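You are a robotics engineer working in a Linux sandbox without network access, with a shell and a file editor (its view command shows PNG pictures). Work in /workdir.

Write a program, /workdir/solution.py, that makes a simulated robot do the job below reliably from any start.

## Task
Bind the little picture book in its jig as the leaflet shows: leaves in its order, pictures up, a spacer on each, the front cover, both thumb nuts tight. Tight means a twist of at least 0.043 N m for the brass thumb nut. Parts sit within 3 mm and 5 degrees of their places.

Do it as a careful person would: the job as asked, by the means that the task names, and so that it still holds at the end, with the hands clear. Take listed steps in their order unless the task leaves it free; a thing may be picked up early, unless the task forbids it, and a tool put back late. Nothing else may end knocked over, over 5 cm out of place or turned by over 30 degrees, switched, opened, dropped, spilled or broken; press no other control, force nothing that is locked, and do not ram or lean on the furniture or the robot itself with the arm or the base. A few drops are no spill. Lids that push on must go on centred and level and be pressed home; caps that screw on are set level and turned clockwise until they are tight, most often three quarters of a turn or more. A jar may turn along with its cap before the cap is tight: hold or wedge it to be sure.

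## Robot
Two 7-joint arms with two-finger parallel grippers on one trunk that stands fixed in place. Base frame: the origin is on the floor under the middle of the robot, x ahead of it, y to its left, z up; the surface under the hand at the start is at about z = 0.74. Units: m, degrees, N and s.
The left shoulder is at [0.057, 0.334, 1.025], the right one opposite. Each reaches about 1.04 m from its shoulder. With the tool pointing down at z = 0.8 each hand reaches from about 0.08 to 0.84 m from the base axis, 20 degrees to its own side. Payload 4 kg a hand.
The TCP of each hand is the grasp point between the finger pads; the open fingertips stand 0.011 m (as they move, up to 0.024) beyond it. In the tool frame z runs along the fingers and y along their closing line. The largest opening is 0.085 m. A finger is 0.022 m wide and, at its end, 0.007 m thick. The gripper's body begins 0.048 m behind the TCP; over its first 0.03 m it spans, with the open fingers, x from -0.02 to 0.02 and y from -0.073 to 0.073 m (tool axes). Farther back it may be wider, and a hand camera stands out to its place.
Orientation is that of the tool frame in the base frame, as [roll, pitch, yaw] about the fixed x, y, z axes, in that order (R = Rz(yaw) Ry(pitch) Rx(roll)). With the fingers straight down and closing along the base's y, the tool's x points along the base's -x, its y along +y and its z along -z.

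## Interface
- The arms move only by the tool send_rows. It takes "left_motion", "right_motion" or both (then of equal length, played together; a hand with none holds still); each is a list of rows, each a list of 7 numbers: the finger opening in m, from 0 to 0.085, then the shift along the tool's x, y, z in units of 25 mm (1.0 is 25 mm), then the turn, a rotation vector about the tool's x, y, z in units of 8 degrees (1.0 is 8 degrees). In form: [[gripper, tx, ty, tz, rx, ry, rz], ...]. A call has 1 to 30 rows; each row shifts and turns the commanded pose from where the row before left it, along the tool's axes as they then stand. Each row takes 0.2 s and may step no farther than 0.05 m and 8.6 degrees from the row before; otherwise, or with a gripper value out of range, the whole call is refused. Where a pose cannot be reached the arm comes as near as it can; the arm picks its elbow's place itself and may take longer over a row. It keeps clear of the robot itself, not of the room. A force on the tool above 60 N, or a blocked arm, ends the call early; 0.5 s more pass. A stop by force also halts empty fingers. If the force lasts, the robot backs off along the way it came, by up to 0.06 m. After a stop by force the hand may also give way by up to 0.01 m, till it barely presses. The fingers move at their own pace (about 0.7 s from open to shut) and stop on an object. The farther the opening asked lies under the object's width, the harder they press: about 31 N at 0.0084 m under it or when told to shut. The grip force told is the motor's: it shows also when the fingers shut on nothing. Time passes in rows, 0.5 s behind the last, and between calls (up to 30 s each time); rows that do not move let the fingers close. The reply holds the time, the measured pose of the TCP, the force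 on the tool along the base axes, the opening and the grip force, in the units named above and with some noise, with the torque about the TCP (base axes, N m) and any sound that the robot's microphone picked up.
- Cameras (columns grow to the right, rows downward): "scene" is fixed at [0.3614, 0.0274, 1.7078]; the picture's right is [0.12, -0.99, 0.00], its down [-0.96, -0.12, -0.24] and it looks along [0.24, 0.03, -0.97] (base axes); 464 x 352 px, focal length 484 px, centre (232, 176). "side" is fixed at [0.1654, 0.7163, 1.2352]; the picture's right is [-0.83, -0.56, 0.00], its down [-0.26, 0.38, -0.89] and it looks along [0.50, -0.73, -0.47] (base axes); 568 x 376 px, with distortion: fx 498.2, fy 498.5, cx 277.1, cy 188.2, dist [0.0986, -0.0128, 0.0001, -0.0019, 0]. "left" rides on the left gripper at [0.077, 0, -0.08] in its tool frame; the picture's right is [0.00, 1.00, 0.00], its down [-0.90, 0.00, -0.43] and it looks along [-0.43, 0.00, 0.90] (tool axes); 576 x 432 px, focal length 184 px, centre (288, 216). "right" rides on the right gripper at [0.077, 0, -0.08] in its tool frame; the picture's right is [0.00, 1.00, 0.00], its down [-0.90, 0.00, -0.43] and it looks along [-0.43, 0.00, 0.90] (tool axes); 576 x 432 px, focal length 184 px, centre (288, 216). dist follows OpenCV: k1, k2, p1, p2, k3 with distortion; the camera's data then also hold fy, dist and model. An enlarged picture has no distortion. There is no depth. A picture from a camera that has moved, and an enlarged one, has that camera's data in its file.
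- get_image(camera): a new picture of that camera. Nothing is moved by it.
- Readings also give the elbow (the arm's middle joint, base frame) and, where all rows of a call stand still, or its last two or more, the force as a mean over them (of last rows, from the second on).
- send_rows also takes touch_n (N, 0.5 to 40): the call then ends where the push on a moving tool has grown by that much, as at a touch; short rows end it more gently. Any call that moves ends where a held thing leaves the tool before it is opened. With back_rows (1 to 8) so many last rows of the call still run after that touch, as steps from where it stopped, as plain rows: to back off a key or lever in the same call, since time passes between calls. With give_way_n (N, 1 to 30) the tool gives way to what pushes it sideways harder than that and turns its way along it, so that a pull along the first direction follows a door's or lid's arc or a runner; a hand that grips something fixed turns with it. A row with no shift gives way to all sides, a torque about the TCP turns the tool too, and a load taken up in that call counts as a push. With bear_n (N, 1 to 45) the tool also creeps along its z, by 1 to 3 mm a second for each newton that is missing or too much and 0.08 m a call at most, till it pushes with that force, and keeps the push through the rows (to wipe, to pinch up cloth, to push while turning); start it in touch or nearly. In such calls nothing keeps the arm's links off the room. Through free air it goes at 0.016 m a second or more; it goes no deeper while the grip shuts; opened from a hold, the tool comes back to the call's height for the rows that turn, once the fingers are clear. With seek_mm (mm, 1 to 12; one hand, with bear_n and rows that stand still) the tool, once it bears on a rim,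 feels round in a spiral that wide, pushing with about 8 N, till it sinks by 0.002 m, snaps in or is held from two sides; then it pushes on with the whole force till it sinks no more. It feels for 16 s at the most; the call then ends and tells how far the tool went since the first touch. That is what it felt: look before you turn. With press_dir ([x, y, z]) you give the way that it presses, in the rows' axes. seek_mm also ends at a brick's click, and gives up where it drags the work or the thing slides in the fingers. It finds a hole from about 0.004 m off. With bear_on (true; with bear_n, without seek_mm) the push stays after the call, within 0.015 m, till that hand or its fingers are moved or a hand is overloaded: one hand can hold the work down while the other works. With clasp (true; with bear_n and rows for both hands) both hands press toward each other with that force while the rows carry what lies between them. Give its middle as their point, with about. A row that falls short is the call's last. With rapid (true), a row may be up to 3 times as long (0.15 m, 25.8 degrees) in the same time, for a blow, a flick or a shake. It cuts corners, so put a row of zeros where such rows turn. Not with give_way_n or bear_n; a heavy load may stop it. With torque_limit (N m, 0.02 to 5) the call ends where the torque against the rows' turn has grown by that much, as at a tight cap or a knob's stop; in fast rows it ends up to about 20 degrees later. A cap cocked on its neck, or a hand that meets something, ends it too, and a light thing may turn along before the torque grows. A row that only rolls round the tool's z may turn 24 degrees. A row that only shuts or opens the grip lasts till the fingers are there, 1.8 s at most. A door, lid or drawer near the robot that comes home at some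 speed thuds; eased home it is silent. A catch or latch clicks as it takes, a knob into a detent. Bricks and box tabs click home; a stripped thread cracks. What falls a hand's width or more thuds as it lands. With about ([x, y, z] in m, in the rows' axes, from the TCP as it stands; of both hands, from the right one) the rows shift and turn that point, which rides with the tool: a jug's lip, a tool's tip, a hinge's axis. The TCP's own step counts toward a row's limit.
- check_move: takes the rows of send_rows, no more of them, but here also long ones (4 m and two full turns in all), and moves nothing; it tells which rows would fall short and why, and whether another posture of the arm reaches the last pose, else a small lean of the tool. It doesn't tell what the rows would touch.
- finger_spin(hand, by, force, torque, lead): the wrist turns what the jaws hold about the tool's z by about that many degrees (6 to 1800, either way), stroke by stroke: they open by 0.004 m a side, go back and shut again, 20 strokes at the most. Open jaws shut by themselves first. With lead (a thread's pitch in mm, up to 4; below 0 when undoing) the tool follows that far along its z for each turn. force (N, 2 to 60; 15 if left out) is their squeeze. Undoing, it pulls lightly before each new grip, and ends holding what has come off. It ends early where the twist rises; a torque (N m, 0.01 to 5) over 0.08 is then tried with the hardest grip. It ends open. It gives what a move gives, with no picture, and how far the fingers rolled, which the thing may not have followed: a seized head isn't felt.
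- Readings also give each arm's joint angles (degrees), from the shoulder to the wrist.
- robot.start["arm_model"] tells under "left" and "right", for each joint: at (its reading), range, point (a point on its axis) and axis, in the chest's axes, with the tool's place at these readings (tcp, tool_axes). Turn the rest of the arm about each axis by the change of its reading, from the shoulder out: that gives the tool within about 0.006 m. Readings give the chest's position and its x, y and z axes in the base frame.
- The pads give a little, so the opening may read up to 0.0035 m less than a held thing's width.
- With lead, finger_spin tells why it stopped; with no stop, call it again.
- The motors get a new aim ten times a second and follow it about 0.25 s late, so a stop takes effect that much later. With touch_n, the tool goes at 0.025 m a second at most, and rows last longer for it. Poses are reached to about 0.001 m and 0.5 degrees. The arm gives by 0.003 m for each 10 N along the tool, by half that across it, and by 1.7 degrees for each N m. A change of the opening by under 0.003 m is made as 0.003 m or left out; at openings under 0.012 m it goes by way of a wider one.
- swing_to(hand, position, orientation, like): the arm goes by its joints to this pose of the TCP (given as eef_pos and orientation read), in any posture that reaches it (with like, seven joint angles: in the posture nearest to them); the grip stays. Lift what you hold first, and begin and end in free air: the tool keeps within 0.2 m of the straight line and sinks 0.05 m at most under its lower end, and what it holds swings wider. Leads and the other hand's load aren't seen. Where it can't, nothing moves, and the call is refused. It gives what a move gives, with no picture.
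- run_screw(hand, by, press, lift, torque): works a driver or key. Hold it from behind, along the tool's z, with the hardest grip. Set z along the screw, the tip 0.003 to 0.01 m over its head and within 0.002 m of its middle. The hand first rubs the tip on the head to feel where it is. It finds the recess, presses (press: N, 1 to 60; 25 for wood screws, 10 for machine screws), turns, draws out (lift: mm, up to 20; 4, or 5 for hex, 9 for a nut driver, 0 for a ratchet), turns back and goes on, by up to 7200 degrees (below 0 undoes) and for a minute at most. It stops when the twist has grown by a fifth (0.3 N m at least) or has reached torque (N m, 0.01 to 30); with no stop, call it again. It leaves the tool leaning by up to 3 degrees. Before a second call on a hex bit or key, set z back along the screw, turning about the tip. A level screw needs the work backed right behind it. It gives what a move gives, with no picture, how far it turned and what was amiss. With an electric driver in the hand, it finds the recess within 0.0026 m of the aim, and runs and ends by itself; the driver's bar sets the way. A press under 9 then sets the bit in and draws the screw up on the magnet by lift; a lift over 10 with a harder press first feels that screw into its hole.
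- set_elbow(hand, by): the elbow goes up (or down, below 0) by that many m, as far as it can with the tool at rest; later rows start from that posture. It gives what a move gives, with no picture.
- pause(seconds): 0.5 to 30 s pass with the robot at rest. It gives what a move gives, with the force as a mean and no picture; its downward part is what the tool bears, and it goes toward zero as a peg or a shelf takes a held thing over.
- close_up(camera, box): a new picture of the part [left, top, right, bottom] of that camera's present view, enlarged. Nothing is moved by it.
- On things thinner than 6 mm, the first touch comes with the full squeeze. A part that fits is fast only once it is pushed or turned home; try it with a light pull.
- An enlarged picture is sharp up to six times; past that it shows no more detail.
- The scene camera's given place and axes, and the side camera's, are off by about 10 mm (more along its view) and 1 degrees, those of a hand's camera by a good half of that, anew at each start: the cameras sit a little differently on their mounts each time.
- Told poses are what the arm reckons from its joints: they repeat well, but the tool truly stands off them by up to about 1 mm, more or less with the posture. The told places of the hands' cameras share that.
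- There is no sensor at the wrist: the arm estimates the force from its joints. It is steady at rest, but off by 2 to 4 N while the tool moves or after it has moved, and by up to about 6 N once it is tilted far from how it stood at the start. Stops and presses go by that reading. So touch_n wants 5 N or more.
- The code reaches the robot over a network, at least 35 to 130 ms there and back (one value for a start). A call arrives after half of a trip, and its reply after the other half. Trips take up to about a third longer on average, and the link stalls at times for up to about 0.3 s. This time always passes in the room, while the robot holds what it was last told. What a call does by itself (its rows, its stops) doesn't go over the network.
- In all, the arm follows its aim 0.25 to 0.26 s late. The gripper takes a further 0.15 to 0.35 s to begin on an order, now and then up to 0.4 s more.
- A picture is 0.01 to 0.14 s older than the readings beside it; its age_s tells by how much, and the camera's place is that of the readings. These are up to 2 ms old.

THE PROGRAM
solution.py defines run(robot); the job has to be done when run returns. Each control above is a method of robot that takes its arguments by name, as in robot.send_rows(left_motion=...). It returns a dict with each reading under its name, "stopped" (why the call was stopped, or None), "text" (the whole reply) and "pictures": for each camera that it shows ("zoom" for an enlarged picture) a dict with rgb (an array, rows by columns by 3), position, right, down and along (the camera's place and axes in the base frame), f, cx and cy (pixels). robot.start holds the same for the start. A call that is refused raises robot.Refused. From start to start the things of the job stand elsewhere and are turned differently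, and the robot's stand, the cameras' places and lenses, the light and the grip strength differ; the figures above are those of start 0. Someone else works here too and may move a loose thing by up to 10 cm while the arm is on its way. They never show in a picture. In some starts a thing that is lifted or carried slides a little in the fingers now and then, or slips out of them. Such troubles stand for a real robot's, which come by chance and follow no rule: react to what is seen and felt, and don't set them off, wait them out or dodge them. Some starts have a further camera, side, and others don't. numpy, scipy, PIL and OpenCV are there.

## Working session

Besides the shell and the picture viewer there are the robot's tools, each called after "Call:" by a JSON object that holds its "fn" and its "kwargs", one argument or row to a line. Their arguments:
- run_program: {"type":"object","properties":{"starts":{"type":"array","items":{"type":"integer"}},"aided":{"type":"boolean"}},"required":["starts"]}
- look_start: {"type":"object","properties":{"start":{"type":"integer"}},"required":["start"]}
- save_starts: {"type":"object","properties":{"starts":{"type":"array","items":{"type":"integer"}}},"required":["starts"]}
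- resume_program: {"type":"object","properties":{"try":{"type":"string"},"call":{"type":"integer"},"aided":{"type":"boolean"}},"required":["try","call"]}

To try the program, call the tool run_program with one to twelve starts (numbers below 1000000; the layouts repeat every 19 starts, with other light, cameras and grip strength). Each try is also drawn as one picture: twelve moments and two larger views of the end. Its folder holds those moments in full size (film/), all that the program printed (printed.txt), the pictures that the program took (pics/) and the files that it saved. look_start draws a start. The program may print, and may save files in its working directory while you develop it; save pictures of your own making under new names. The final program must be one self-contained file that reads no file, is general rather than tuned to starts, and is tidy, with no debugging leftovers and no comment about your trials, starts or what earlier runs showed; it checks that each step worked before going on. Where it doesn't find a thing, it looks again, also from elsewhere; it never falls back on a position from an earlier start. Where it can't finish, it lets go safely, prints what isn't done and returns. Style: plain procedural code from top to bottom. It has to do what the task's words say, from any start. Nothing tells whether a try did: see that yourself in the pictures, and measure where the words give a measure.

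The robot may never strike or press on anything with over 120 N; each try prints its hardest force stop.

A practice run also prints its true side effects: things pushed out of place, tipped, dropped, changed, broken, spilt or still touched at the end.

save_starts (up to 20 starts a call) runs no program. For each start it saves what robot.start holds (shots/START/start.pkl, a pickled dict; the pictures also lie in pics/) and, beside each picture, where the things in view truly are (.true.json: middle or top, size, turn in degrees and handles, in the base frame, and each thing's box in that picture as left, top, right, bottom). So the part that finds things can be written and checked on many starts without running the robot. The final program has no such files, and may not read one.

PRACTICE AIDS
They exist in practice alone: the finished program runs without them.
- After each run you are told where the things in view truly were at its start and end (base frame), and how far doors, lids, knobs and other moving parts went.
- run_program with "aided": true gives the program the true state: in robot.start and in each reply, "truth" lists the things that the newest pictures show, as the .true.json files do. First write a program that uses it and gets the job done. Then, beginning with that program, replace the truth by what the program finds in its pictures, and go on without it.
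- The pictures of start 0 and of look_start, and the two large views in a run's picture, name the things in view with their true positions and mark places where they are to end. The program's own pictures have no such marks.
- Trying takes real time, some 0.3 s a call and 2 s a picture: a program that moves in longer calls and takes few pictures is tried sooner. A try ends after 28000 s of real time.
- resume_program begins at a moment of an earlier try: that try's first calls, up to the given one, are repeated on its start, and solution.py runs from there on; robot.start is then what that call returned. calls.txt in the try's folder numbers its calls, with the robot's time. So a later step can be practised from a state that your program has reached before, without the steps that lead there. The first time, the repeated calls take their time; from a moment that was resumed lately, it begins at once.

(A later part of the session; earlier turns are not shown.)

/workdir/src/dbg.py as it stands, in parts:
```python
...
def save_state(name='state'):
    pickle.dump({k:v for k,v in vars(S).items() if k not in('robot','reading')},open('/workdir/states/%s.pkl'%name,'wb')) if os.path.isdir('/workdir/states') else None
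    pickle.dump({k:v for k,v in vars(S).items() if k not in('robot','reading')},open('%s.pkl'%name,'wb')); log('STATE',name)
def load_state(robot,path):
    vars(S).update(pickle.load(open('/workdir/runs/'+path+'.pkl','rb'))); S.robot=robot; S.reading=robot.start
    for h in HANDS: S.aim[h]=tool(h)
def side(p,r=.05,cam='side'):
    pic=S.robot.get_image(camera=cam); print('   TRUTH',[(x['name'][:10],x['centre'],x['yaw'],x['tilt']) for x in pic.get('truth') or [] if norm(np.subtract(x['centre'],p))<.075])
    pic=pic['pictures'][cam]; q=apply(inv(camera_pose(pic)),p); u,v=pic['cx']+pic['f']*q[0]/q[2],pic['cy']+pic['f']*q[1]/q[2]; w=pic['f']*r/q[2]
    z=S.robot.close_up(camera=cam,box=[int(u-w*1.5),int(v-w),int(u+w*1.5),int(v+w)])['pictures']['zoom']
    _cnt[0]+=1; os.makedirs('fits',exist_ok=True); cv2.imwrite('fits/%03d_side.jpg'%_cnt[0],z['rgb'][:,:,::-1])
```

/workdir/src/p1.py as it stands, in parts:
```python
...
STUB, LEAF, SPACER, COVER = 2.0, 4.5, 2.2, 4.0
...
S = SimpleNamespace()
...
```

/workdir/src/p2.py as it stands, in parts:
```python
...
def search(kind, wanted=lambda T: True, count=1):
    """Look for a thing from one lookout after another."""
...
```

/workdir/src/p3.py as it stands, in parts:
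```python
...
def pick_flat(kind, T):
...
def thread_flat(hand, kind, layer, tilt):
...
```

```bash
cd /workdir; cat src/p2.py
```

```text
# ---------------------------------------------------------------- pictures

def camera_pose(picture):
    u, _, v = np.linalg.svd(np.stack([picture["right"], picture["down"], picture["along"]], 1))
    return pose(u @ v, picture["position"])


def pixels(lens, points):
    """Where points in the camera's frame fall in its picture."""
    depth = np.maximum(points[..., 2:], 0.001)
    return lens.centre + lens.f * points[..., :2] / depth


def sample(image, uv):
    flat = np.asarray(uv, np.float32).reshape(-1, uv.shape[-2], 2)
    values = cv2.remap(image, flat[..., 0], flat[..., 1], cv2.INTER_LINEAR, borderMode=cv2.BORDER_REPLICATE)
    return values.reshape(uv.shape[:-1] + (3,))


def tint(rgb):
    log = np.log(rgb + 6.0)
    return log - log.mean(-1, keepdims=True)


def tint_distance(rgb, wanted, spread=(0.85, 1.4)):
    """How unlike a colour is to the wanted tint, which shade makes deeper and glare paler."""
    seen, wanted = tint(rgb), np.asarray(wanted)
    strength = np.clip(seen @ wanted / (wanted @ wanted + 1e-9), *spread)
    return norm(seen - strength[..., None] * wanted, axis=-1)


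def white_balance(rgb):
    colours = cv2.blur(rgb.astype(np.float32), (5, 5)).reshape(-1, 3)
    colours = colours[(colours.max(1) < 250) & (norm(tint(colours), axis=1) < 0.25)]
    white = np.median(colours[colours.mean(1) >= np.percentile(colours.mean(1), 85)], 0)
    return white.mean() / white


def gripper_boxes(hand, T):
    """Boxes around the fingers, their links and the palm, as (pose, corner, corner) in mm."""
    half, tip = opening(hand) / MM / 2, fingertip(opening(hand))
    boxes = [(T, (-38, -45, -120), (32, 45, -47))]
    for s in (-1, 1):
        for x, y0, y1, z0, z1 in ((12.5, half - 1, half + 9, tip - 40, tip + 1),
                                  (10, half + 5, half + 22, tip - 48, tip - 12),
                                  (20, half + 2, half + 33, -50, tip - 36),
                                  (20, half / 2, half + 33, -60, tip - 52)):
            boxes.append((T, (-x, min(s * y0, s * y1), z0), (x, max(s * y0, s * y1), z1)))
    return boxes


def look(hand, points=None):
    """A picture from a hand's camera, enlarged around these points."""
    lens = S.lens[hand]
    centre, half = lens.size / 2, lens.size / 2
    if points is not None:
        uv = pixels(lens, apply(inv(tool(hand) @ S.mount[hand] @ S.correction[hand]), points))
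        low, high = np.clip(uv.min(0), 0, lens.size), np.clip(uv.max(0), 0, lens.size)
        half = lens.size / 2 * np.clip(((high - low) / lens.size).max(), 1 / 6, 1)
        centre = np.clip((low + high) / 2, half, lens.size - half)
    box = [int(round(v)) for v in (*(centre - half), *(centre + half))]
    picture = S.robot.close_up(camera=hand, box=box)["pictures"]["zoom"]
    told = camera_pose(picture)
    hand_pose = told @ inv(S.mount[hand])
    image = cv2.GaussianBlur((picture["rgb"] * lens.gain).astype(np.float32), (0, 0), 0.7)
    blockers = gripper_boxes(hand, hand_pose)
    if S.leaflet is not None:
        blockers.append((S.leaflet, (-220, -5, -8), (220, 345, -1)))
    return SimpleNamespace(image=image, f=picture["f"], centre=np.array([picture["cx"], picture["cy"]]) - 0.5,
                           told=told, camera=told @ S.correction[hand], tool=hand_pose, blockers=blockers)


def visible(view, points):
    """Which points lie inside the picture with no blocker in front of them."""
    local = apply(inv(view.camera), points)
    uv = pixels(view, local)
    seen = (local[:, 2] > 0.02) & (uv > 3).all(1) & (uv < np.array(view.image.shape[1::-1]) - 4).all(1)
    for T, low, high in view.blockers:
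        eye = apply(inv(T), view.camera[:3, 3]) / MM
        ray = apply(inv(T), points) / MM - eye + 1e-9
        a, b = (low - eye) / ray, (high - eye) / ray
        seen &= np.minimum(a, b).max(1) > np.minimum(np.maximum(a, b).min(1), 1)
    return seen


def rectify(view, points):
    """The picture's colours at a grid of points, and where they can be seen."""
    seen = visible(view, points[::3, ::3].reshape(-1, 3)).reshape(points[::3, ::3].shape[:2])
    seen = seen.repeat(3, 0).repeat(3, 1)[:points.shape[0], :points.shape[1]]
    return sample(view.image, pixels(view, apply(inv(view.camera), points))), seen


# ---------------------------------------------------------------- outlines of the parts
# An outline is an array of rows: point, direction along the edge, direction out of the material.

def edge(a, b, out):
    a, b = np.array(a, float), np.array(b, float)
    length = norm(b - a)
    s = np.linspace(1 / length, 1 - 1 / length, max(2, int(length / 2)))[:, None]
    return np.hstack([a + s * (b - a), np.tile([*(b - a) / length, *out], (len(s), 1))])


def block_edges(x0, x1, y, low, high, eye):
    """Silhouette of a block's near end, far end and sides: the lower edge where a wall faces the eye."""
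    walls = (((x1, -y), (x1, y), (1, 0)), ((x0, -y), (x0, y), (-1, 0)),
             ((x0, y), (x1, y), (0, 1)), ((x0, -y), (x1, -y), (0, -1)))
    edges = []
    for a, b, out in walls:
        z = low if np.dot(eye[:2] - a, out) > 0 else high
        edges.append(edge((*a, z), (*b, z), (*out, 0)))
    return edges


def print_edges(x0, x1, y, z, eye):
    return [e * [1, 1, 1, 1, 1, 1, -1, -1, 1] for e in block_edges(x0, x1, y, z, z, eye)]


def hole_edges(thickness, eye):
    """The rims of what shows through the two holes."""
    angle = (np.arange(28) + 0.5) * np.pi / 14
    radial = np.stack([np.cos(angle), np.sin(angle), 0 * angle], 1)
    edges = []
    for y in (-HOLE_Y, HOLE_Y):
        rim = (0, y, 0) + HOLE_R * radial
        rim[:, 2] = np.where(((eye - rim) * radial).sum(1) < 0, 0, thickness)
        other = rim + (eye - rim) * ((thickness - 2 * rim[:, 2]) / (eye[2] - rim[:, 2]))[:, None]
        through = norm(other[:, :2] - (0, y), axis=1) < HOLE_R
        edges.append(np.hstack([rim, np.cross((0, 0, 1), radial), -radial])[through])
    return edges


def turned_edges(y, rings, eye, step):
    """Silhouette of a turned shape, given as rings of (radius, height)."""
    angles = np.arange(36) * np.pi / 18
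    points = np.array([(r * np.cos(a), y + r * np.sin(a), z) for r, z in rings for a in angles])
    centre = points.mean(0)
    sight, *across = np.linalg.svd((centre - eye)[None])[2]
    flat = (points - eye) @ np.transpose(across) / ((points - eye) @ sight)[:, None]
    hull = points[cv2.convexHull(np.float32(flat * 1000), returnPoints=False).ravel()]
    rows = []
    for a, b in zip(hull, np.roll(hull, -1, 0)):
        out = np.cross(b - a, a - eye)
        out *= np.sign(out @ (a - centre)) / norm(out)
        count = max(1, int(norm(b - a) / step))
        rows += [(*(a + (k + 0.5) / count * (b - a)), *(b - a) / norm(b - a), *out) for k in range(count)]
    return np.array(rows)


def outlines(kind, eye):
    """A thing's outlines as seen from the eye, each with points that show its own colour."""
    if kind == "nut":
        rings = ((NUT_R, 0), (NUT_R, NUT_H - 1), (NUT_R - 1, NUT_H))
        return [(turned_edges(0, rings, eye, 0.8), grid((-4, 0, 4), (-4, 0, 4), (2, 6)))]
    if kind == "posts":
        rings = ((POST_R, POST_TOP - 6.5), (POST_R, POST_TOP - 1.7), (1.4, POST_TOP))
        tips = [turned_edges(y, rings, eye, 0.4) for y in (-HOLE_Y, HOLE_Y)]
        return [(tip[tip[:, 2] > POST_TOP - 5.5], grid([0], [y], POST_TOP - np.arange(1.5, 5, 0.3)))
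                for tip, y in zip(tips, (-HOLE_Y, HOLE_Y))]
    if kind == "jig":
        return [(np.vstack(block_edges(*JIG, JIG_FOOT, JIG_TOP, eye)),
                 np.vstack([grid(range(-115, 25, 6), (-41, 41), [JIG_TOP]),
                            grid((-119, 25), range(-36, 37, 6), [JIG_TOP])]))]
    if kind == "spacer":
        edges = block_edges(-SPACER_HALF, SPACER_HALF, HALF, 0, SPACER, eye) + hole_edges(SPACER, eye)
        return [(np.vstack(edges), grid((-4, 0, 4), range(-12, 13, 4), [SPACER]))]
    if kind == "cover":
        edges = block_edges(FAR, NEAR, HALF, 0, COVER, eye) + hole_edges(COVER, eye) + print_edges(*LABEL, COVER, eye)
    else:
        stub = block_edges(STEP + 3, NEAR, HALF, 0, STUB, eye)
        edges = (block_edges(FAR, STEP, HALF, 0, LEAF, eye)[1:] + stub[:1] + stub[2:]
                 + hole_edges(STUB, eye) + print_edges(*PICTURE, LEAF, eye))
    return [(np.vstack(edges), grid((-16, -8, -4, 0, 4), range(-12, 13, 4), [STUB]))]


# ---------------------------------------------------------------- fitting outlines to a picture

def find_edges(view, T, kind, reach):
    """Look across each visible outline point for where the thing's colour ends.

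    Gives rows of: point, picture normal, the edge's place along it, found or not, pixels a metre.
    """
    local = inv(view.camera) @ T
    found = [np.zeros((0, 8))]
    for outline, inside in outlines(kind, inv(local)[:3, 3] / MM):
        outline = outline[visible(view, apply(T, outline[:, :3] * MM))]
        inside = inside[visible(view, apply(T, inside * MM))]
        if len(outline) < 3 or len(inside) < 3:
            continue
        points = outline[:, :3] * MM
        uv = pixels(view, apply(local, points))
        along = pixels(view, apply(local, points + 0.2 * MM * outline[:, 3:6])) - uv
        along /= norm(along, axis=1, keepdims=True) + 1e-9
        outward = pixels(view, apply(local, points + 0.2 * MM * outline[:, 6:])) - uv
        normal = along[:, ::-1] * (1, -1)
        normal *= np.sign((normal * outward).sum(1, keepdims=True))
        scale = view.f / np.median(apply(local, points)[:, 2])
        width = max(2.5, reach * scale)
        steps = np.arange(-int(width) - 4, int(width) + 5.0)
        profile = np.mean([sample(view.image, (uv + k * along)[:, None] + steps[:, None] * normal[:, None])
                           for k in (-1, 0, 1)], 0)
        own = np.median(sample(view.image, pixels(view, apply(local, inside * MM))), 0)
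        brass = kind in ("nut", "posts")
        unlike = tint_distance(profile, TINT["nut"], (0.6, 2.2)) if brass else tint_distance(profile, tint(own))
        if kind == "spacer":
            unlike += 0.6 * np.maximum(0, np.log((profile.mean(-1) + 6) / (own.mean() + 6)) - 0.2)
        unlike = np.minimum(unlike, 0.45)
        rise = (unlike[:, 4:] + unlike[:, 3:-1] - unlike[:, 1:-3] - unlike[:, :-4]) / 2
        best = 1 + (rise * np.exp(-0.5 * (steps[2:-2] / width) ** 2))[:, 1:-1].argmax(1)
        each = np.arange(len(best))
        window = profile[each[:, None], best[:, None] + np.arange(-1, 6)]
        change = window[:, -1] - window[:, 0]
        if kind != "spacer":
            change -= 0.9 * np.outer(change @ own, own) / (own @ own + 1e-9)
        weight = np.maximum(0, (np.diff(window, axis=1) * change[:, None]).sum(2)) ** 2 + 1e-9
        place = (normal * uv).sum(1) + steps[best + 2] + weight @ np.arange(-2.5, 3) / weight.sum(1)
        right_colour = unlike[each, best] < 0.2 if brass else tint_distance(own, TINT[kind], (0.5, 3)) < 0.16
        found.append(np.column_stack([points, normal, place, (rise[each, best] > 0.06) & right_colour,
                                      np.full(len(best), scale)]))
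    return np.vstack(found)


def misfit(view, local, edges):
    """Distance in metres from each model point to the edge found for it."""
    return ((pixels(view, apply(local, edges[:, :3])) * edges[:, 3:5]).sum(1) - edges[:, 5]) / edges[:, 7]


def fit(view, kinds, guess, slack, reaches=(6, 4, 2.5, 1.5, 0.8, 0.6)):
    """Fit a thing's pose to a picture; slack is how far off the guess may be (3 mm values, 3 degree values)."""
    slack = np.array(slack) * np.repeat([MM, np.pi / 180], 3)
    local, v = inv(view.camera) @ guess, np.zeros(6)
    for reach in np.array(reaches) * MM:
        edges = np.vstack([find_edges(view, guess @ nudge(v), kind, reach) for kind in kinds])
        used = edges[edges[:, 6] > 0]
        if len(used) < 15:
            return SimpleNamespace(pose=guess, quality=0.0, edges=used)
        for _ in range(4):
            error = misfit(view, local @ nudge(v), used)
            slope = np.stack([misfit(view, local @ nudge(v + d), used) - error for d in 1e-5 * np.eye(6)], 1) / 1e-5
            weight = 1 / (1 + (error / max(0.35 * reach, 0.4 * MM)) ** 2) ** 2 / (1.4 * reach) ** 2
            v -= np.linalg.solve(slope.T @ (slope * weight[:, None]) + np.diag(slack ** -2),
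                                 slope.T @ (weight * error) + v / slack ** 2)
    matched = (edges[:, 6] > 0) & (abs(misfit(view, local @ nudge(v), edges)) < np.maximum(0.4 * MM, 1 / edges[:, 7]))
    whole = len(np.vstack([o for o, _ in outlines(kinds[0], inv(local @ nudge(v))[:3, 3] / MM)]))
    return SimpleNamespace(pose=guess @ nudge(v), quality=matched.sum() / max(len(edges), 0.35 * whole),
                           edges=edges[matched])


# ---------------------------------------------------------------- finding things

def template(kind, yaw, cell):
    """Weights that favour a thing's colour where it should be and punish it around."""
    low, high = bounds(kind)
    centre = (low + high) / 2
    radius = int((norm(high[:2] - centre[:2]) + 9) / cell)
    u, v = np.meshgrid(*[np.arange(-radius, radius + 1) * cell] * 2, indexing="ij")
    x, y, _ = np.moveaxis(np.stack([u, v, 0 * u], -1) @ rot("z", yaw) + centre, -1, 0)

    def beyond(x0, x1, half):
        return np.maximum(np.maximum(x0 - x, x - x1), abs(y) - half)

    out = np.hypot(x, y) - NUT_R if kind == "nut" else beyond(low[0], high[0], high[1])
    own, other = out < -0.5, (out > 2.5) & (out < 8)
    if kind == "jig":
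        own &= beyond(FAR, NEAR, HALF) > 3
    elif kind == "cover":
        own &= beyond(*LABEL) > 1
        other |= beyond(*LABEL) < -1
    elif kind in LEAVES:
        own &= beyond(*PICTURE) > 0
    return np.float32(own / own.sum() - other / other.sum())


def candidates(view, kind, count, height, cell=1.5):
    """Rough poses of the likeliest things of a kind in a picture, from a top-down map of its colour."""
    xs, ys = np.arange(0.3, 0.95, cell * MM), np.arange(-0.6, 0.6, cell * MM)
    colours, seen = rectify(view, np.stack(np.meshgrid(xs, ys, [height], indexing="ij"), -1)[:, :, 0])
    if kind == "spacer":
        shade = colours.mean(-1) / np.percentile(view.image.mean(-1), 92)
        match = np.exp(-(norm(tint(colours), axis=-1) / 0.16) ** 2) * np.clip((0.55 - shade) / 0.15, 0, 1)
    else:
        spread, tolerance = ((0.45, 2), 0.13) if kind == "nut" else ((0.8, 1.7), 0.08)
        match = np.exp(-(tint_distance(colours, TINT[kind], spread) / tolerance) ** 2)
    match = np.float32(np.where(seen, match, 0.3))
    yaws = [0] if kind == "nut" else range(0, 360 if kind in LEAVES + ("cover",) else 180, 6)
    score, turn = np.full(match.shape, -1.0), np.zeros(match.shape)
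    for yaw in yaws:
        value = cv2.filter2D(match, -1, template(kind, yaw, cell))
        turn[value > score] = yaw
        score = np.maximum(score, value)
    rough = []
    for _ in range(count):
        i, j = np.unravel_index(score.argmax(), score.shape)
        if score[i, j] < 0.3:
            break
        cv2.circle(score, (int(j), int(i)), int(min(bounds(kind)[1, :2]) * 1.8 / cell), -1.0, -1)
        centre = bounds(kind).mean(0) * MM
        top = JIG_TOP if kind == "jig" else bounds(kind)[1, 2]
        for flip in (0, 180) if kind in LEAVES + ("cover", "jig") else (0,):
            rough.append(pose(rot("z", turn[i, j] + flip), (xs[i], ys[j], height)) @ shift(-centre[0], 0, -top * MM))
    return rough


def spot(hand, kind, count=1):
    """All things of a kind that this hand's camera makes out from where it is, best first."""
    wide = look(hand)
    height = {"jig": TABLE + 0.018, "nut": TABLE + 0.009}.get(kind, REST + 0.002)
    found = []
    for guess in candidates(wide, kind, count + 3, height):
        if any(norm(middle(kind, guess) - middle(kind, f.pose)) > 0.02 for f in found) and count == 1:
            break
        view = look(hand, corners(kind, guess, 14))
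        if kind == "nut":
            result = fit(view, [kind], guess, (20, 20, 2, 0.1, 0.1, 0.1))
        else:
            result = fit(view, [kind], guess, (20, 20, 15, 1, 1, 10))
        if kind == "jig" and result.quality > 0.6:
            result.quality += fit(view, ["posts"], result.pose, (1, 1, 1, 0.1, 0.1, 0.5), (1.5, 1)).quality / 4
        if result.quality > 0.65 and TABLE - 0.015 < middle(kind, result.pose)[2] < CLEAR:
            found.append(result)
    distinct = []
    for result in sorted(found, key=lambda f: -f.quality):
        if all(norm(middle(kind, result.pose) - middle(kind, T)) > 0.01 for T in distinct):
            distinct.append(result.pose)
    return distinct


def lookouts():
    """Poses from which a hand's camera overlooks the table."""
    for hand, heading, x, y in (("right", 180, 0.58, -0.05), ("left", 0, 0.58, 0.15), ("right", 180, 0.64, -0.25),
                                ("right", 150, 0.50, -0.15), ("left", -30, 0.50, 0.30), ("left", 0, 0.62, 0.05)):
        yield hand, pose(downward(heading), (x, y, TABLE + 0.24))


def search(kind, wanted=lambda T: True, count=1):
    """Look for a thing from one lookout after another."""
    for hand, lookout in lookouts():
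        use(hand)
        travel(hand, lookout, TABLE + 0.17)
        found = [T for T in spot(hand, kind, count) if wanted(T)]
        if found:
            return found
    raise Setback(f"the {NAMES[kind]} is nowhere to be seen")


NAMES = {"jig": "jig", "spacer": "spacer", "cover": "front cover", "nut": "thumb nut",
         **{colour: colour + " leaf" for colour in LEAVES}}


def calibrate(hand, kind, T):
    """Find how a hand's camera really sits, from views of one part as the hand turns over it."""
    use(hand)
    centre = middle(kind, T)
    toward = (S.shoulder[hand] - centre) * (1, 1, 0)
    over = centre + toward * max(0.03, norm(toward) - 0.62) / norm(toward)
    shots = []
    for turn, lean, height in ((0, 0, 0.17), (-115, 0, 0.11), (-55, -18, 0.12), (0, 0, 0.09), (0, 22, 0.11),
                               (55, -18, 0.12), (115, 0, 0.11)):
        goal = pose(downward(MID_HEADING[hand] + turn, lean), over + (0, 0, height))
        if not possible(hand, goal):
            continue
        travel(hand, goal)
        follow(hand, [S.aim[hand]])
        view = look(hand, corners(kind, T, 18))
        result = fit(view, [kind], T, (15, 15, 10, 2, 2, 5), (12, 9, 6, 4, 2.5, 1.5, 0.8, 0.6))
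        if result.quality > 0.7:
            shots.append((view, result.edges))
            T = result.pose if len(shots) == 1 else T
    if len(shots) < 5:
        raise Setback(f"the {hand} camera has too few views of the {NAMES[kind]}")

    def errors(v):
        seen = [misfit(view, inv(view.told @ nudge(v[:6])) @ T @ nudge(v[6:]), edges) for view, edges in shots]
        return np.concatenate(seen) / MM

    solution = least_squares(errors, np.zeros(12), x_scale=0.001)
    if np.std(solution.fun) > 0.7:
        raise Setback(f"the {hand} camera's views of the {NAMES[kind]} disagree")
    S.correction[hand] = nudge(solution.x[:6])
    return T @ nudge(solution.x[6:])


def leaflet_behind(jig):
    """The face of the leaflet that leans behind the jig: x across it, y up it, z out of it."""
    foot = middle("jig", jig)
    return pose(rot("y", 38) @ np.array([[0, 0, -1], [-1, 0, 0], [0, 1, 0]]), (foot[0] + 0.07, foot[1], TABLE))


def read_leaflet():
    """The order of the leaves: each is drawn in full colour only in the step that adds it."""
    us, vs = np.arange(-0.36, 0.3, MM), np.arange(0.10, 0.36, MM)
    face = apply(S.leaflet, np.stack(np.meshgrid(us, vs, [0], indexing="ij"), -1)[:, :, 0])
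    for hand, aside, back in (("left", 0.03, 0.13), ("right", -0.03, 0.13), ("left", 0.08, 0.18)):
        use(hand)
        travel(hand, pose(downward(0, 38), S.leaflet[:3, 3] + (-back, aside, 0.33)), TABLE + 0.17)
        colours, seen = rectify(look(hand, face[::50, ::37].reshape(-1, 3)), face)
        places = {}
        for colour in LEAVES:
            match = np.exp(-(tint_distance(colours, TINT[colour], (0.9, 3)) / 0.1) ** 2) * seen
            mass = cv2.GaussianBlur(np.float32(match), (0, 0), 14)
            i, j = np.unravel_index(mass.argmax(), mass.shape)
            peak = mass[i, j]
            cv2.circle(mass, (int(j), int(i)), 50, 0.0, -1)
            if peak > 0.05 and peak > 1.4 * mass.max():
                places[colour] = (i, j)
        if len(places) == len(LEAVES):
            S.leaflet = S.leaflet @ shift(np.mean([us[i] for i, _ in places.values()]) + 0.041)
            top = max(j for _, j in places.values())
            return sorted(places, key=lambda colour: (round((top - places[colour][1]) / 95), places[colour][0]))
    raise Setback("the leaflet cannot be read")


def set_up(robot):
    S.robot, S.reading, S.leaflet = robot, robot.start, None
    S.aim, S.jaw, S.lens, S.mount, S.correction, S.shoulder = {}, {}, {}, {}, {}, {}
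    chest = pose(np.transpose(robot.start["chest axes"]), robot.start["chest position"])
    for hand in HANDS:
        picture = robot.start["pictures"][hand]
        arm = robot.start["arm_model"][hand]
        S.aim[hand], S.jaw[hand] = tool(hand), 0.085
        S.lens[hand] = SimpleNamespace(f=picture["f"], centre=np.array([picture["cx"], picture["cy"]]),
                                       size=np.array(picture["rgb"].shape[1::-1]), gain=white_balance(picture["rgb"]))
        S.mount[hand], S.correction[hand] = inv(tool(hand)) @ camera_pose(picture), np.eye(4)
        S.shoulder[hand] = apply(chest, arm["point"][1])
        S.hand_length = norm(np.subtract(arm["tcp"], arm["point"][5]))
```

```bash
cd /workdir; cat src/p3.py; cat src/dbg.py; cat src/e4.py; cat src/e5.py
```

```text
# ---------------------------------------------------------------- flat parts

def grip_on(kind, heading, lean):
    """The tool's pose in the frame of a flat part that it holds by its two side edges."""
    angle = np.radians(abs(lean)) + 1e-6
    depth = 2.5 + 0.4 * PAD * np.sin(angle)
    height = depth + bounds(kind)[1, 2] / 2
    behind = -height * np.tan(angle)
    ahead = min(height / np.tan(angle), 2 * PAD / np.cos(angle) + behind)
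    way = 1 if lean >= 0 else -1
    corner = np.array([-way * (ahead + behind) / 2, 0, -depth])
    tcp = corner - downward(0, lean) @ (-way * PAD, 0, fingertip(2 * HALF * MM))
    return shift(0 if kind == "spacer" else -24 * MM) @ pose(rot("z", heading)) @ pose(downward(0, lean), tcp * MM)


def strain(hand, stops):
    """How awkward these poses are for an arm; infinite if one cannot be taken."""
    if not all(stretch(hand, T) < REACH for T in stops) or not all(possible(hand, T) for T in stops):
        return np.inf
    longest = max(stretch(hand, T) for T in stops)
    twist = max(abs(heading_of(hand, T) - MID_HEADING[hand]) for T in stops)
    return twist / 60 + 30 * longest + 600 * max(0.0, longest - 0.705)


def plan_flat(kind, T):
    """The hand and grip that reach both the part and the posts, as upright as can be.

    Where the jig is far off, the part is threaded with a slight tilt, which its holes allow.
    """
    turns = (0, 180) if kind == "spacer" else [0]
    for tilts in ([0], (-3, 3), (-5, 5), (-7, 7)):
        options = []
        for turn, heading, lean in product(turns, (0, 180), range(-12, 27, 2)):
            grip = grip_on(kind, heading, lean)
            start = T @ pose(rot("z", turn))
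            for hand, tilt in product(HANDS, tilts):
                end = S.jig @ pose(rot("x", tilt))
                stops = [shift(z=z) @ P @ grip for P in (end, start) for z in (0.045, 0)]
                cost = strain(hand, stops) + abs(lean) * (1 if lean > 0 else 2)
                options.append((cost, hand, start, grip, tilt))
        best = min(options, key=lambda option: option[0])
        if np.isfinite(best[0]):
            return best[1:]
    raise Setback(f"the {NAMES[kind]} is out of reach")


def steer(hand, goal, lead_in):
    """Come down on a pose from a little above; gives the aim that makes up for the joints' friction."""
    move(hand, shift(z=lead_in) @ goal)
    move(hand, goal, 0.003)
    return pose(p=goal[:3, 3] - tool(hand)[:3, 3]) @ S.aim[hand]


def posts():
    return [(S.jig, (-3, y - 3, 0), (3, y + 3, POST_TOP)) for y in (-HOLE_Y, HOLE_Y)]


def in_hand(hand, kind):
    """Where the held part sits in the fingers now."""
    held = S.held[hand][1]
    view = look(hand, corners(kind, tool(hand) @ held, 10))
    view.blockers += posts()
    result = fit(view, [kind], view.tool @ held, (4, 1, 3, 3, 6, 2), (4, 2.5, 1.5, 0.8, 0.6))
    if result.quality < 0.5 or abs(opening(hand) - 2 * bounds(kind)[1, 1] * MM) > 0.002:
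        raise Setback(f"the {NAMES[kind]} is not in the fingers")
    S.held[hand] = (kind, inv(view.tool) @ result.pose)
    return result.pose


def measure_jig(hand, extra=()):
    """Bring the jig's pose up to date from a picture."""
    view = look(hand, corners("jig", S.jig, 8))
    view.blockers += [(S.jig, (FAR - 2, -HALF - 2, -1), (NEAR + 2, HALF + 2, S.height + 1)), *extra]
    result = fit(view, ["jig"], S.jig, (6, 6, 0.6, 0.2, 0.2, 3))
    if result.quality < 0.6:
        raise Setback("the jig is not where it was")
    S.jig = level(result.pose)


def pick_flat(kind, T):
    hand, T, grip, tilt = plan_flat(kind, T)
    print("   PLAN", kind, hand, _show(grip), tilt)
    use(hand)
    S.jaw[hand] = 0.063
    travel(hand, shift(z=0.045) @ T @ grip)
    result = fit(look(hand, corners(kind, T, 14)), [kind], T, (10, 10, 5, 1, 1, 8))
    if result.quality < 0.7:
        raise Setback(f"the {NAMES[kind]} is not where it was")
    T = result.pose
    aim = steer(hand, shift(z=0.012) @ T @ grip, 0.008)
    if creep(hand, shift(z=-0.012) @ aim) > 0.0015:
        move(hand, shift(z=0.001) @ tool(hand))
    set_jaw(hand, 0.052)
    if abs(opening(hand) - 2 * HALF * MM) > 0.002:
        raise Setback(f"the fingers missed the {NAMES[kind]}")
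    S.held[hand] = (kind, inv(tool(hand)) @ T)
    move(hand, shift(z=0.02) @ S.aim[hand], 0.008)
    in_hand(hand, kind)
    return hand, tilt


def thread_flat(hand, kind, layer, tilt):
    def over(height):
        return S.jig @ pose(rot("x", tilt), (0, 0, (POST_TOP + height + abs(tilt) / 3) * MM)) @ inv(S.held[hand][1])

    travel(hand, over(9))
    part = in_hand(hand, kind)
    measure_jig(hand, [(part, *(bounds(kind) + [[-1.5], [1.5]]))])
    aim = steer(hand, over(2.5), 0.0065)
    drop = apply(inv(S.jig), fingertips(tool(hand), opening(hand)))[:, 2].min() - (layer + 1) * MM
    short = creep(hand, shift(z=-drop) @ aim)
    off = inv(S.jig) @ in_hand(hand, kind)
    print("   THREAD", kind, "short %.1f" % (short / MM), _show(off))
    if apply(off, grid([0], (-HOLE_Y, HOLE_Y), [0]) * MM)[:, 2].max() > (POST_TOP - 2) * MM:
        raise Setback(f"the {NAMES[kind]} did not go on the posts")
    set_jaw(hand, 0.066)
    S.held[hand] = None
    move(hand, raised(S.aim[hand], CLEAR + 0.005), 0.01)
    S.height = max(S.height, layer + bounds(kind)[1, 2])
    measure_jig(hand)
    view = look(hand, corners(kind, S.jig @ shift(z=layer * MM), 12))
    view.blockers += posts()
    result = fit(view, [kind], S.jig @ shift(z=layer * MM), (2, 2, 8, 5, 5, 3))
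    print("   SEATED", kind, "q %.2f" % result.quality, _show(inv(S.jig) @ result.pose), layer)


def survey():
    S.held, S.height, S.known = {hand: None for hand in HANDS}, 0.0, {}
    for hand in HANDS:
        unfold(hand)
    S.jig = search("jig")[0]
    S.leaflet = leaflet_behind(S.jig)
    order = read_leaflet()
    S.known["pink"] = search("pink")
    for kind in LEAVES + ("cover",):
        S.known[kind] = S.known.get(kind) or spot("right", kind)
    for hand in ("left", "right"):
        kind = min((k for k in LEAVES if S.known[k]), key=lambda k: norm(middle(k, S.known[k][0]) - S.shoulder[hand]))
        S.known[kind] = [calibrate(hand, kind, S.known[kind][0])]
    S.jig = level(search("jig")[0])
    S.known["spacer"] = spot("right", "spacer", 4)
    return order

# ======== debugging tail
import pickle, time, os
np.set_printoptions(precision=2,suppress=True,linewidth=200)
def _show(W): return '(%.1f %.1f %.1f|%.1f %.1f %.1f)'%(*(W[:3,3]*1e3),*Rotation.from_matrix(W[:3,:3]).as_euler('xyz',degrees=True))
def log(*a): print('%6.1f #%d'%(S.reading['time_s'],S.robot._n if isinstance(S.robot._n,int) else 0),*a)
_fit=fit; _cnt=[0]; SAVE=True
def _draw(view,kinds,r,txt):
    im=np.clip(view.image,0,255).astype(np.uint8)[:,:,::-1].copy()
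    m=np.vstack([find_edges(view,r.pose,k,.6*MM) for k in kinds]); L=inv(view.camera)@r.pose
    if len(m):
        e=misfit(view,L,m); uv=pixels(view,apply(L,m[:,:3]))
        for (u,v),x,g,sc in zip(uv,e,m[:,6],m[:,7]): cv2.circle(im,(int(u*16),int(v*16)),14,(0,255,0) if g and abs(x)<max(.4*MM,1/sc) else (0,0,255),-1,cv2.LINE_AA,4)
    cv2.putText(im,txt,(4,425),0,.45,(0,255,255),1); return im
def fit(view,kinds,guess,slack,*a,**k):
    r=_fit(view,kinds,guess,slack,*a,**k); _cnt[0]+=1
    log('fit%03d'%_cnt[0],kinds,'q %.2f n %d'%(r.quality,len(r.edges)),_show(r.pose),'d',_show(inv(guess)@r.pose))
    if SAVE:
        os.makedirs('fits',exist_ok=True); cv2.imwrite('fits/%03d.jpg'%_cnt[0],_draw(view,kinds,r,'%s %.2f'%(kinds,r.quality)))
        pickle.dump((getattr(view,'n',None),{**{k:v for k,v in vars(view).items() if k!='image'},'png':cv2.imencode('.jpg',np.clip(view.raw,0,255).astype(np.uint8),[1,97,cv2.IMWRITE_JPEG_SAMPLING_FACTOR,cv2.IMWRITE_JPEG_SAMPLING_FACTOR_444])[1],'raw':None},kinds,guess,slack,a,r.pose,S.lens[view.hand].gain),open('fits/%03d.pkl'%_cnt[0],'wb'))
    return r
_look=look; _last=[None]; _cp=camera_pose
def camera_pose(p):
    _last[0]=p['rgb']; return _cp(p)
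def look(hand,*a,**k):
    v=_look(hand,*a,**k); v.raw=_last[0]; v.hand=hand; v.n=S.robot._n; return v
_follow=follow; VERB=True
def follow(hand,poses,**o):
    s=_follow(hand,poses,**o); r=S.reading; d=inv(poses[-1])@tool(hand)
    if VERB: log('  mv',hand[0],len(poses),_show(tool(hand)),'err',(tool(hand)-poses[-1])[:3,3]*1e3,'F',r[hand+'_ft_force'],'Tz',r[hand+'_torque'][2],'w',r[hand+'_grip_width'],r[hand+'_gripper_force'],'q',np.round(r[hand+'_joint angles']).astype(int),o or '',(s or '')[:150])
    return s
def truth(name=''):
    t=S.robot.get_image(camera='scene').get('truth') or []
    return [(x['name'],x['centre'],x['yaw'],x['tilt']) for x in t if name in x['name']]

def save_state(name='state'):
    pickle.dump({k:v for k,v in vars(S).items() if k not in('robot','reading')},open('/workdir/states/%s.pkl'%name,'wb')) if os.path.isdir('/workdir/states') else None
    pickle.dump({k:v for k,v in vars(S).items() if k not in('robot','reading')},open('%s.pkl'%name,'wb')); log('STATE',name)
def load_state(robot,path):
    vars(S).update(pickle.load(open('/workdir/runs/'+path+'.pkl','rb'))); S.robot=robot; S.reading=robot.start
    for h in HANDS: S.aim[h]=tool(h)
def side(p,r=.05,cam='side'):
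    pic=S.robot.get_image(camera=cam); print('   TRUTH',[(x['name'][:10],x['centre'],x['yaw'],x['tilt']) for x in pic.get('truth') or [] if norm(np.subtract(x['centre'],p))<.075])
    pic=pic['pictures'][cam]; q=apply(inv(camera_pose(pic)),p); u,v=pic['cx']+pic['f']*q[0]/q[2],pic['cy']+pic['f']*q[1]/q[2]; w=pic['f']*r/q[2]
    z=S.robot.close_up(camera=cam,box=[int(u-w*1.5),int(v-w),int(u+w*1.5),int(v+w)])['pictures']['zoom']
    _cnt[0]+=1; os.makedirs('fits',exist_ok=True); cv2.imwrite('fits/%03d_side.jpg'%_cnt[0],z['rgb'][:,:,::-1])
def run(robot):
    set_up(robot)
    order=survey(); print(order,_show(S.jig),_show(S.leaflet)); save_state('s0')
    for i,kind in enumerate([k for c in order for k in (c,'spacer')]+['cover']):
        layer=(i//2)*LEAF+(STUB if kind=='spacer' else 0)
        if not S.known[kind]: S.known[kind]=search(kind)
        T=S.known[kind].pop(0)
        hand,tilt=pick_flat(kind,T)
        thread_flat(hand,kind,layer,tilt)
        save_state('s%d'%(i+1))
def seat_check(hand,kind,layer):
    view = look(hand, corners(kind, S.jig @ shift(z=layer * MM), 14)); view.blockers += posts()
    result = fit(view, [kind], S.jig @ shift(z=layer * MM), (2, 2, 10, 8, 8, 3))
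    print("   SEATED", kind, "q %.2f" % result.quality, _show(inv(S.jig) @ result.pose), layer)
def run(robot):
    load_state(robot,'008_start0/s2'); hand='right'; S.jaw[hand]=.052
    side(S.jig[:3,3]+(0,-.02,.02))
    set_jaw(hand,.066)
    move(hand, raised(S.aim[hand], CLEAR + 0.01), 0.01)
    side(S.jig[:3,3]+(0,-.02,.02))
    seat_check(hand,'pink',4.5)
```

View /workdir/start0/pics/000_scene.png

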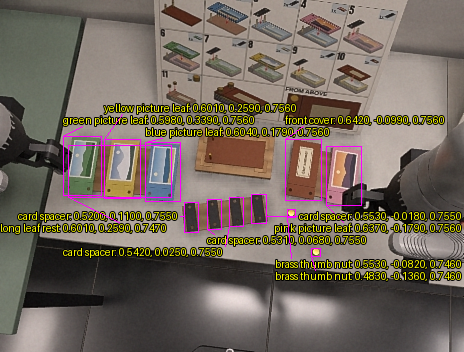

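```bash
cd /workdir; ls runs; ls runs/011_start0 | head -30; tail -30 runs/011_start0/printed.txt | cut -c1-330; tail -8 runs/011_start0/calls.txt | cut -c1-200; cat off.py; cat shots/0/pics/000_scene.true.json | head -c 5000
```

```text
002_start0
003_start13
004_start13
005_start13
006_start13
007_start0
008_start0
008_start15
009_start0
010_start0
010_start15
011_start0
011_start15
calls.txt
film
film.png
fits
pics
printed.txt
s0.pkl
s1.pkl
s2.pkl
s3.pkl
s4.pkl
s5.pkl
s6.pkl
s7.pkl
solution.py
 275.9 #246 STATE s7
   PLAN spacer left (-0.0 -0.0 17.3|180.0 0.0 180.0) 0
 277.8 #247   mv l 5 (531.8 69.2 826.4|-179.5 -0.1 -75.2) err [0.17 1.25 0.69] F [-0.5, 1.4, 1.1] Tz -0.1 w 0.0633 0.1 q [  6  52 -43  84  39  60  17]  
 278.5 #248   mv l 1 (531.2 67.7 815.6|180.0 -0.1 -75.3) err [-0.43 -0.25  0.53] F [-0.7, 1.2, 1.1] Tz 0.05 w 0.0633 0.1 q [  6  53 -43  84  39  59  17]  
 278.5 #249 fit089 ['spacer'] q 1.00 n 124 (531.2 68.0 753.6|-0.1 0.4 104.4) d (0.2 0.4 0.8|0.0 0.2 -0.2)
 279.5 #250   mv l 1 (530.9 67.9 791.0|179.8 -0.6 -75.8) err [-0.25 -0.25  0.14] F [-1.7, 2.7, -0.7] Tz -0.13 w 0.0633 0.0 q [  6  55 -42  85  40  56  17]  
 280.7 #251   mv l 3 (531.1 67.7 782.5|179.8 -0.5 -75.8) err [-0.05 -0.45 -0.36] F [-0.6, 1.1, 1.8] Tz -0.08 w 0.0633 0.1 q [  6  56 -42  85  42  55  16]  
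 282.1 #252   mv l 4 (531.1 68.0 771.8|179.8 -0.5 -75.8) err [-0.1  -0.55  0.62] F [-0.5, 0.7, 1.8] Tz 0.01 w 0.0633 0.1 q [  6  56 -41  85  42  54  16] {'touch_n': 6} 
 283.6 #253   mv l 2 (531.1 68.0 771.8|179.8 -0.6 -75.3) err [-0.09 -0.49  0.56] F [-0.5, 0.9, 1.8] Tz 0.04 w 0.0559 17.8 q [  6  56 -41  85  42  54  15]  
 284.8 #254   mv l 3 (530.7 68.1 791.5|179.9 -0.6 -75.3) err [-0.48 -0.34  0.2 ] F [-0.5, 0.3, -1.8] Tz -0.16 w 0.0559 18.2 q [  6  55 -42  85  41  56  16]  
 284.8 #255 fit090 ['spacer'] q 1.00 n 99 (531.0 67.8 773.9|-0.0 1.1 104.3) d (-0.7 0.1 0.5|0.3 0.8 -0.1)
 286.0 #256   mv l 2 (531.4 68.8 826.6|179.8 -0.6 -75.3) err [0.26 0.39 0.87] F [-1.1, 1.0, -0.3] Tz -0.17 w 0.0559 17.9 q [  5  52 -44  83  38  60  18]  
 287.4 #257   mv l 5 (626.3 82.0 825.8|179.9 0.1 -85.8) err [-33.63  -5.55   0.03] F [0.1, 1.2, -0.1] Tz 0.04 w 0.0525 0.1 q [  5  61 -45  62  41  72  39]  stopped in row 4 (left hand): the held thing left the tool; the commanded pose is now the measured one
Traceback (most recent call last):
  File "solution.py", line 879, in run
    thread_flat(hand,kind,layer,tilt)
    ~~~~~~~~~~~^^^^^^^^^^^^^^^^^^^^^^
  File "solution.py", line 788, in thread_flat
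    travel(hand, over(9))
    ~~~~~~^^^^^^^^^^^^^^^
  File "solution.py", line 219, in travel
    move(hand, stop)
    ~~~~^^^^^^^^^^^^
  File "solution.py", line 193, in move
    raise Setback(f"the {hand} hand was stopped: {stopped}")
<run_path>.Setback: the left hand was stopped: stopped in row 4 (left hand): the held thing left the tool; the commanded pose is now the measured one
249 279.5 s send_rows
250 280.7 s send_rows
251 282.1 s send_rows
252 283.6 s send_rows
253 284.8 s send_rows
254 284.9 s close_up
255 286.0 s send_rows
256 287.4 s send_rows
# offline helpers: load the program's sources and replay saved views
import pickle, json, glob, sys
import numpy as np, cv2
from types import SimpleNamespace
from PIL import Image
import os
src=''.join(open('/workdir/src/%s.py'%n).read() for n in ('p1','p2','p3') if os.path.exists('/workdir/src/%s.py'%n))
exec(src)
np.set_printoptions(precision=2,suppress=True,linewidth=200)
def show(W): return '(%.1f %.1f %.1f|%.1f %.1f %.1f)'%(*(W[:3,3]*1e3),*Rotation.from_matrix(W[:3,:3]).as_euler('xyz',degrees=True))
def pic(run,n):
    f=glob.glob('/workdir/runs/%s/pics/%03d_*.png'%(run,n))[0]
    return np.array(Image.open(f).convert('RGB')), json.load(open(f[:-4]+'.json'))
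def loadfit(run,k):
    n,v,kinds,guess,slack,a,res,gain=pickle.load(open('/workdir/runs/%s/fits/%03d.pkl'%(run,k),'rb'))
    rgb=v.pop('png',None)
    if rgb is not None: rgb=cv2.imdecode(rgb,1)
    else:
        for f in sorted(glob.glob('/workdir/runs/%s/pics/*zoom.json'%run)):
            j=json.load(open(f))
            if abs(j['f']-v['f'])<.2 and abs(j['cx']-.5-v['centre'][0])<.2 and abs(j['cy']-.5-v['centre'][1])<.2 and norm(j['position']-v['told'][:3,3])<1e-3:
                rgb=np.array(Image.open(f[:-5]+'.png').convert('RGB')); break
    view=SimpleNamespace(**v); view.image=cv2.GaussianBlur((rgb*gain).astype(np.float32),(0,0),0.7)
    return view,kinds,guess,slack,a,res
def draw(view,kinds,r,txt=''):
    im=np.clip(view.image,0,255).astype(np.uint8)[:,:,::-1].copy()
    m=np.vstack([find_edges(view,r.pose,k,.6*MM) for k in kinds]); L=inv(view.camera)@r.pose
    if len(m):
        e=misfit(view,L,m); uv=pixels(view,apply(L,m[:,:3]))
        for (u,v),x,g,sc in zip(uv,e,m[:,6],m[:,7]): cv2.circle(im,(int(u*16),int(v*16)),14,(0,255,0) if g and abs(x)<max(.4*MM,1/sc) else (0,0,255),-1,cv2.LINE_AA,4)
    cv2.putText(im,txt,(4,425),0,.45,(0,255,255),1); return im
{"time_s": 0.0, "things": [{"name": "blue picture leaf", "centre": [0.604, 0.179, 0.756], "size": [0.116, 0.056, 0.005], "yaw": 2.0, "tilt": 0, "foot_top_z": [0.754, 0.758], "box": [145, 142, 180, 201]}, {"name": "card spacer", "centre": [0.52, 0.11, 0.755], "size": [0.021, 0.056, 0.002], "yaw": -76.0, "tilt": 0, "foot_top_z": [0.754, 0.756], "box": [184, 202, 198, 232]}, {"name": "pink picture leaf", "centre": [0.637, -0.179, 0.756], "size": [0.116, 0.056, 0.005], "yaw": -3.0, "tilt": 0, "foot_top_z": [0.754, 0.758], "box": [326, 146, 361, 205]}, {"name": "card spacer", "centre": [0.531, 0.068, 0.755], "size":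 [0.021, 0.056, 0.002], "yaw": -76.0, "tilt": 0, "foot_top_z": [0.754, 0.756], "box": [207, 199, 221, 229]}, {"name": "green picture leaf", "centre": [0.598, 0.339, 0.756], "size": [0.116, 0.056, 0.005], "yaw": 2.0, "tilt": 0, "foot_top_z": [0.754, 0.758], "box": [63, 136, 101, 195]}, {"name": "card spacer", "centre": [0.542, 0.025, 0.755], "size": [0.021, 0.056, 0.002], "yaw": -76.0, "tilt": 0, "foot_top_z": [0.754, 0.756], "box": [229, 197, 243, 226]}, {"name": "yellow picture leaf", "centre": [0.601, 0.259, 0.756], "size": [0.116, 0.056, 0.005], "yaw": 2.0, "tilt": 0, "foot_top_z": [0.754, 0.758], "box": [104, 139, 140, 198]}, {"name": "card spacer", "centre": [0.553, -0.018, 0.755], "size": [0.021, 0.056, 0.002], "yaw": -76.0, "tilt": 0, "foot_top_z": [0.754, 0.756], "box": [251, 194, 266, 223]}, {"name": "front cover", "centre": [0.642, -0.099, 0.756], "size": [0.116, 0.056, 0.004], "yaw": -3.0, "tilt": 0, "foot_top_z": [0.754, 0.758], "box": [285, 139, 321, 200]}, {"name": "brass thumb nut", "centre": [0.553, -0.082, 0.746], "size": [0.014, 0.013, 0.012], "yaw": 14.0, "tilt": 0, "foot_top_z": [0.74, 0.752], "box": [287, 209, 295, 217]}, {"name": "brass thumb nut", "centre": [0.483, -0.136, 0.746], "size": [0.014, 0.013, 0.012], "yaw": 113.0, "tilt": 0, "foot_top_z": [0.74, 0.752], "box": [311, 248, 320, 256]}, {"name": "long leaf rest", "centre": [0.601, 0.259, 0.747], "size": [0.208, 0.096, 0.014], "yaw": -88.0, "tilt": 0, "foot_top_z": [0.74, 0.754], "box": [68, 145, 171, 197]}, {"name": "blue pen barrel", "centre": [0.518, -0.373, 0.794], "size": [0.016, 0.018, 0.098], "yaw": -90.0, "tilt": 0, "foot_top_z": [0.745, 0.843]}, {"name": "red pen barrel", "centre": [0.56, -0.373, 0.794], "size": [0.016, 0.018, 0.098], "yaw": -90.0, "tilt": 0, "foot_top_z": [0.745, 0.843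]}, {"name": "blue tape gun", "centre": [0.479, 0.539, 0.769], "size": [0.307, 0.125, 0.058], "yaw": 10.0, "tilt": 0, "foot_top_z": [0.74, 0.798], "handles": [[0.39, 0.506, 0.769]]}, {"name": "purple pen barrel", "centre": [0.602, -0.373, 0.794], "size": [0.016, 0.018, 0.098], "yaw": -90.0, "tilt": 0, "foot_top_z": [0.745, 0.843]}]}
```

```bash
cd /workdir; cat > src/e6.py <<'E'
def run(robot):
    load_state(robot,'011_start0/s7')
    side(np.array([.583,.076,.75]),.06)
    for i,kind in [(7,'spacer'),(8,'cover')]:
        layer=(i//2)*LEAF+(STUB if kind=='spacer' else 0)
        if not S.known[kind]: S.known[kind]=search(kind)
        T=S.known[kind].pop(0)
        hand,tilt=pick_flat(kind,T)
        thread_flat(hand,kind,layer,tilt)
        save_state('s%d'%(i+1))
E
cat src/p1.py src/p2.py src/p3.py src/dbg.py src/e6.py > solution.py; ls runs/011_start0/film; sed -n 240,248p runs/011_start0/calls.txt
```

```text
00_0s.png
01_20s.png
02_44s.png
03_65s.png
04_83s.png
05_102s.png
06_131s.png
07_156s.png
08_185s.png
09_216s.png
10_255s.png
11_287s.png
240 273.3 s send_rows
241 273.4 s close_up
242 274.6 s send_rows
243 275.9 s send_rows
244 276.0 s close_up
245 276.1 s close_up
246 277.8 s send_rows
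247 278.5 s send_rows
248 278.6 s close_up
```

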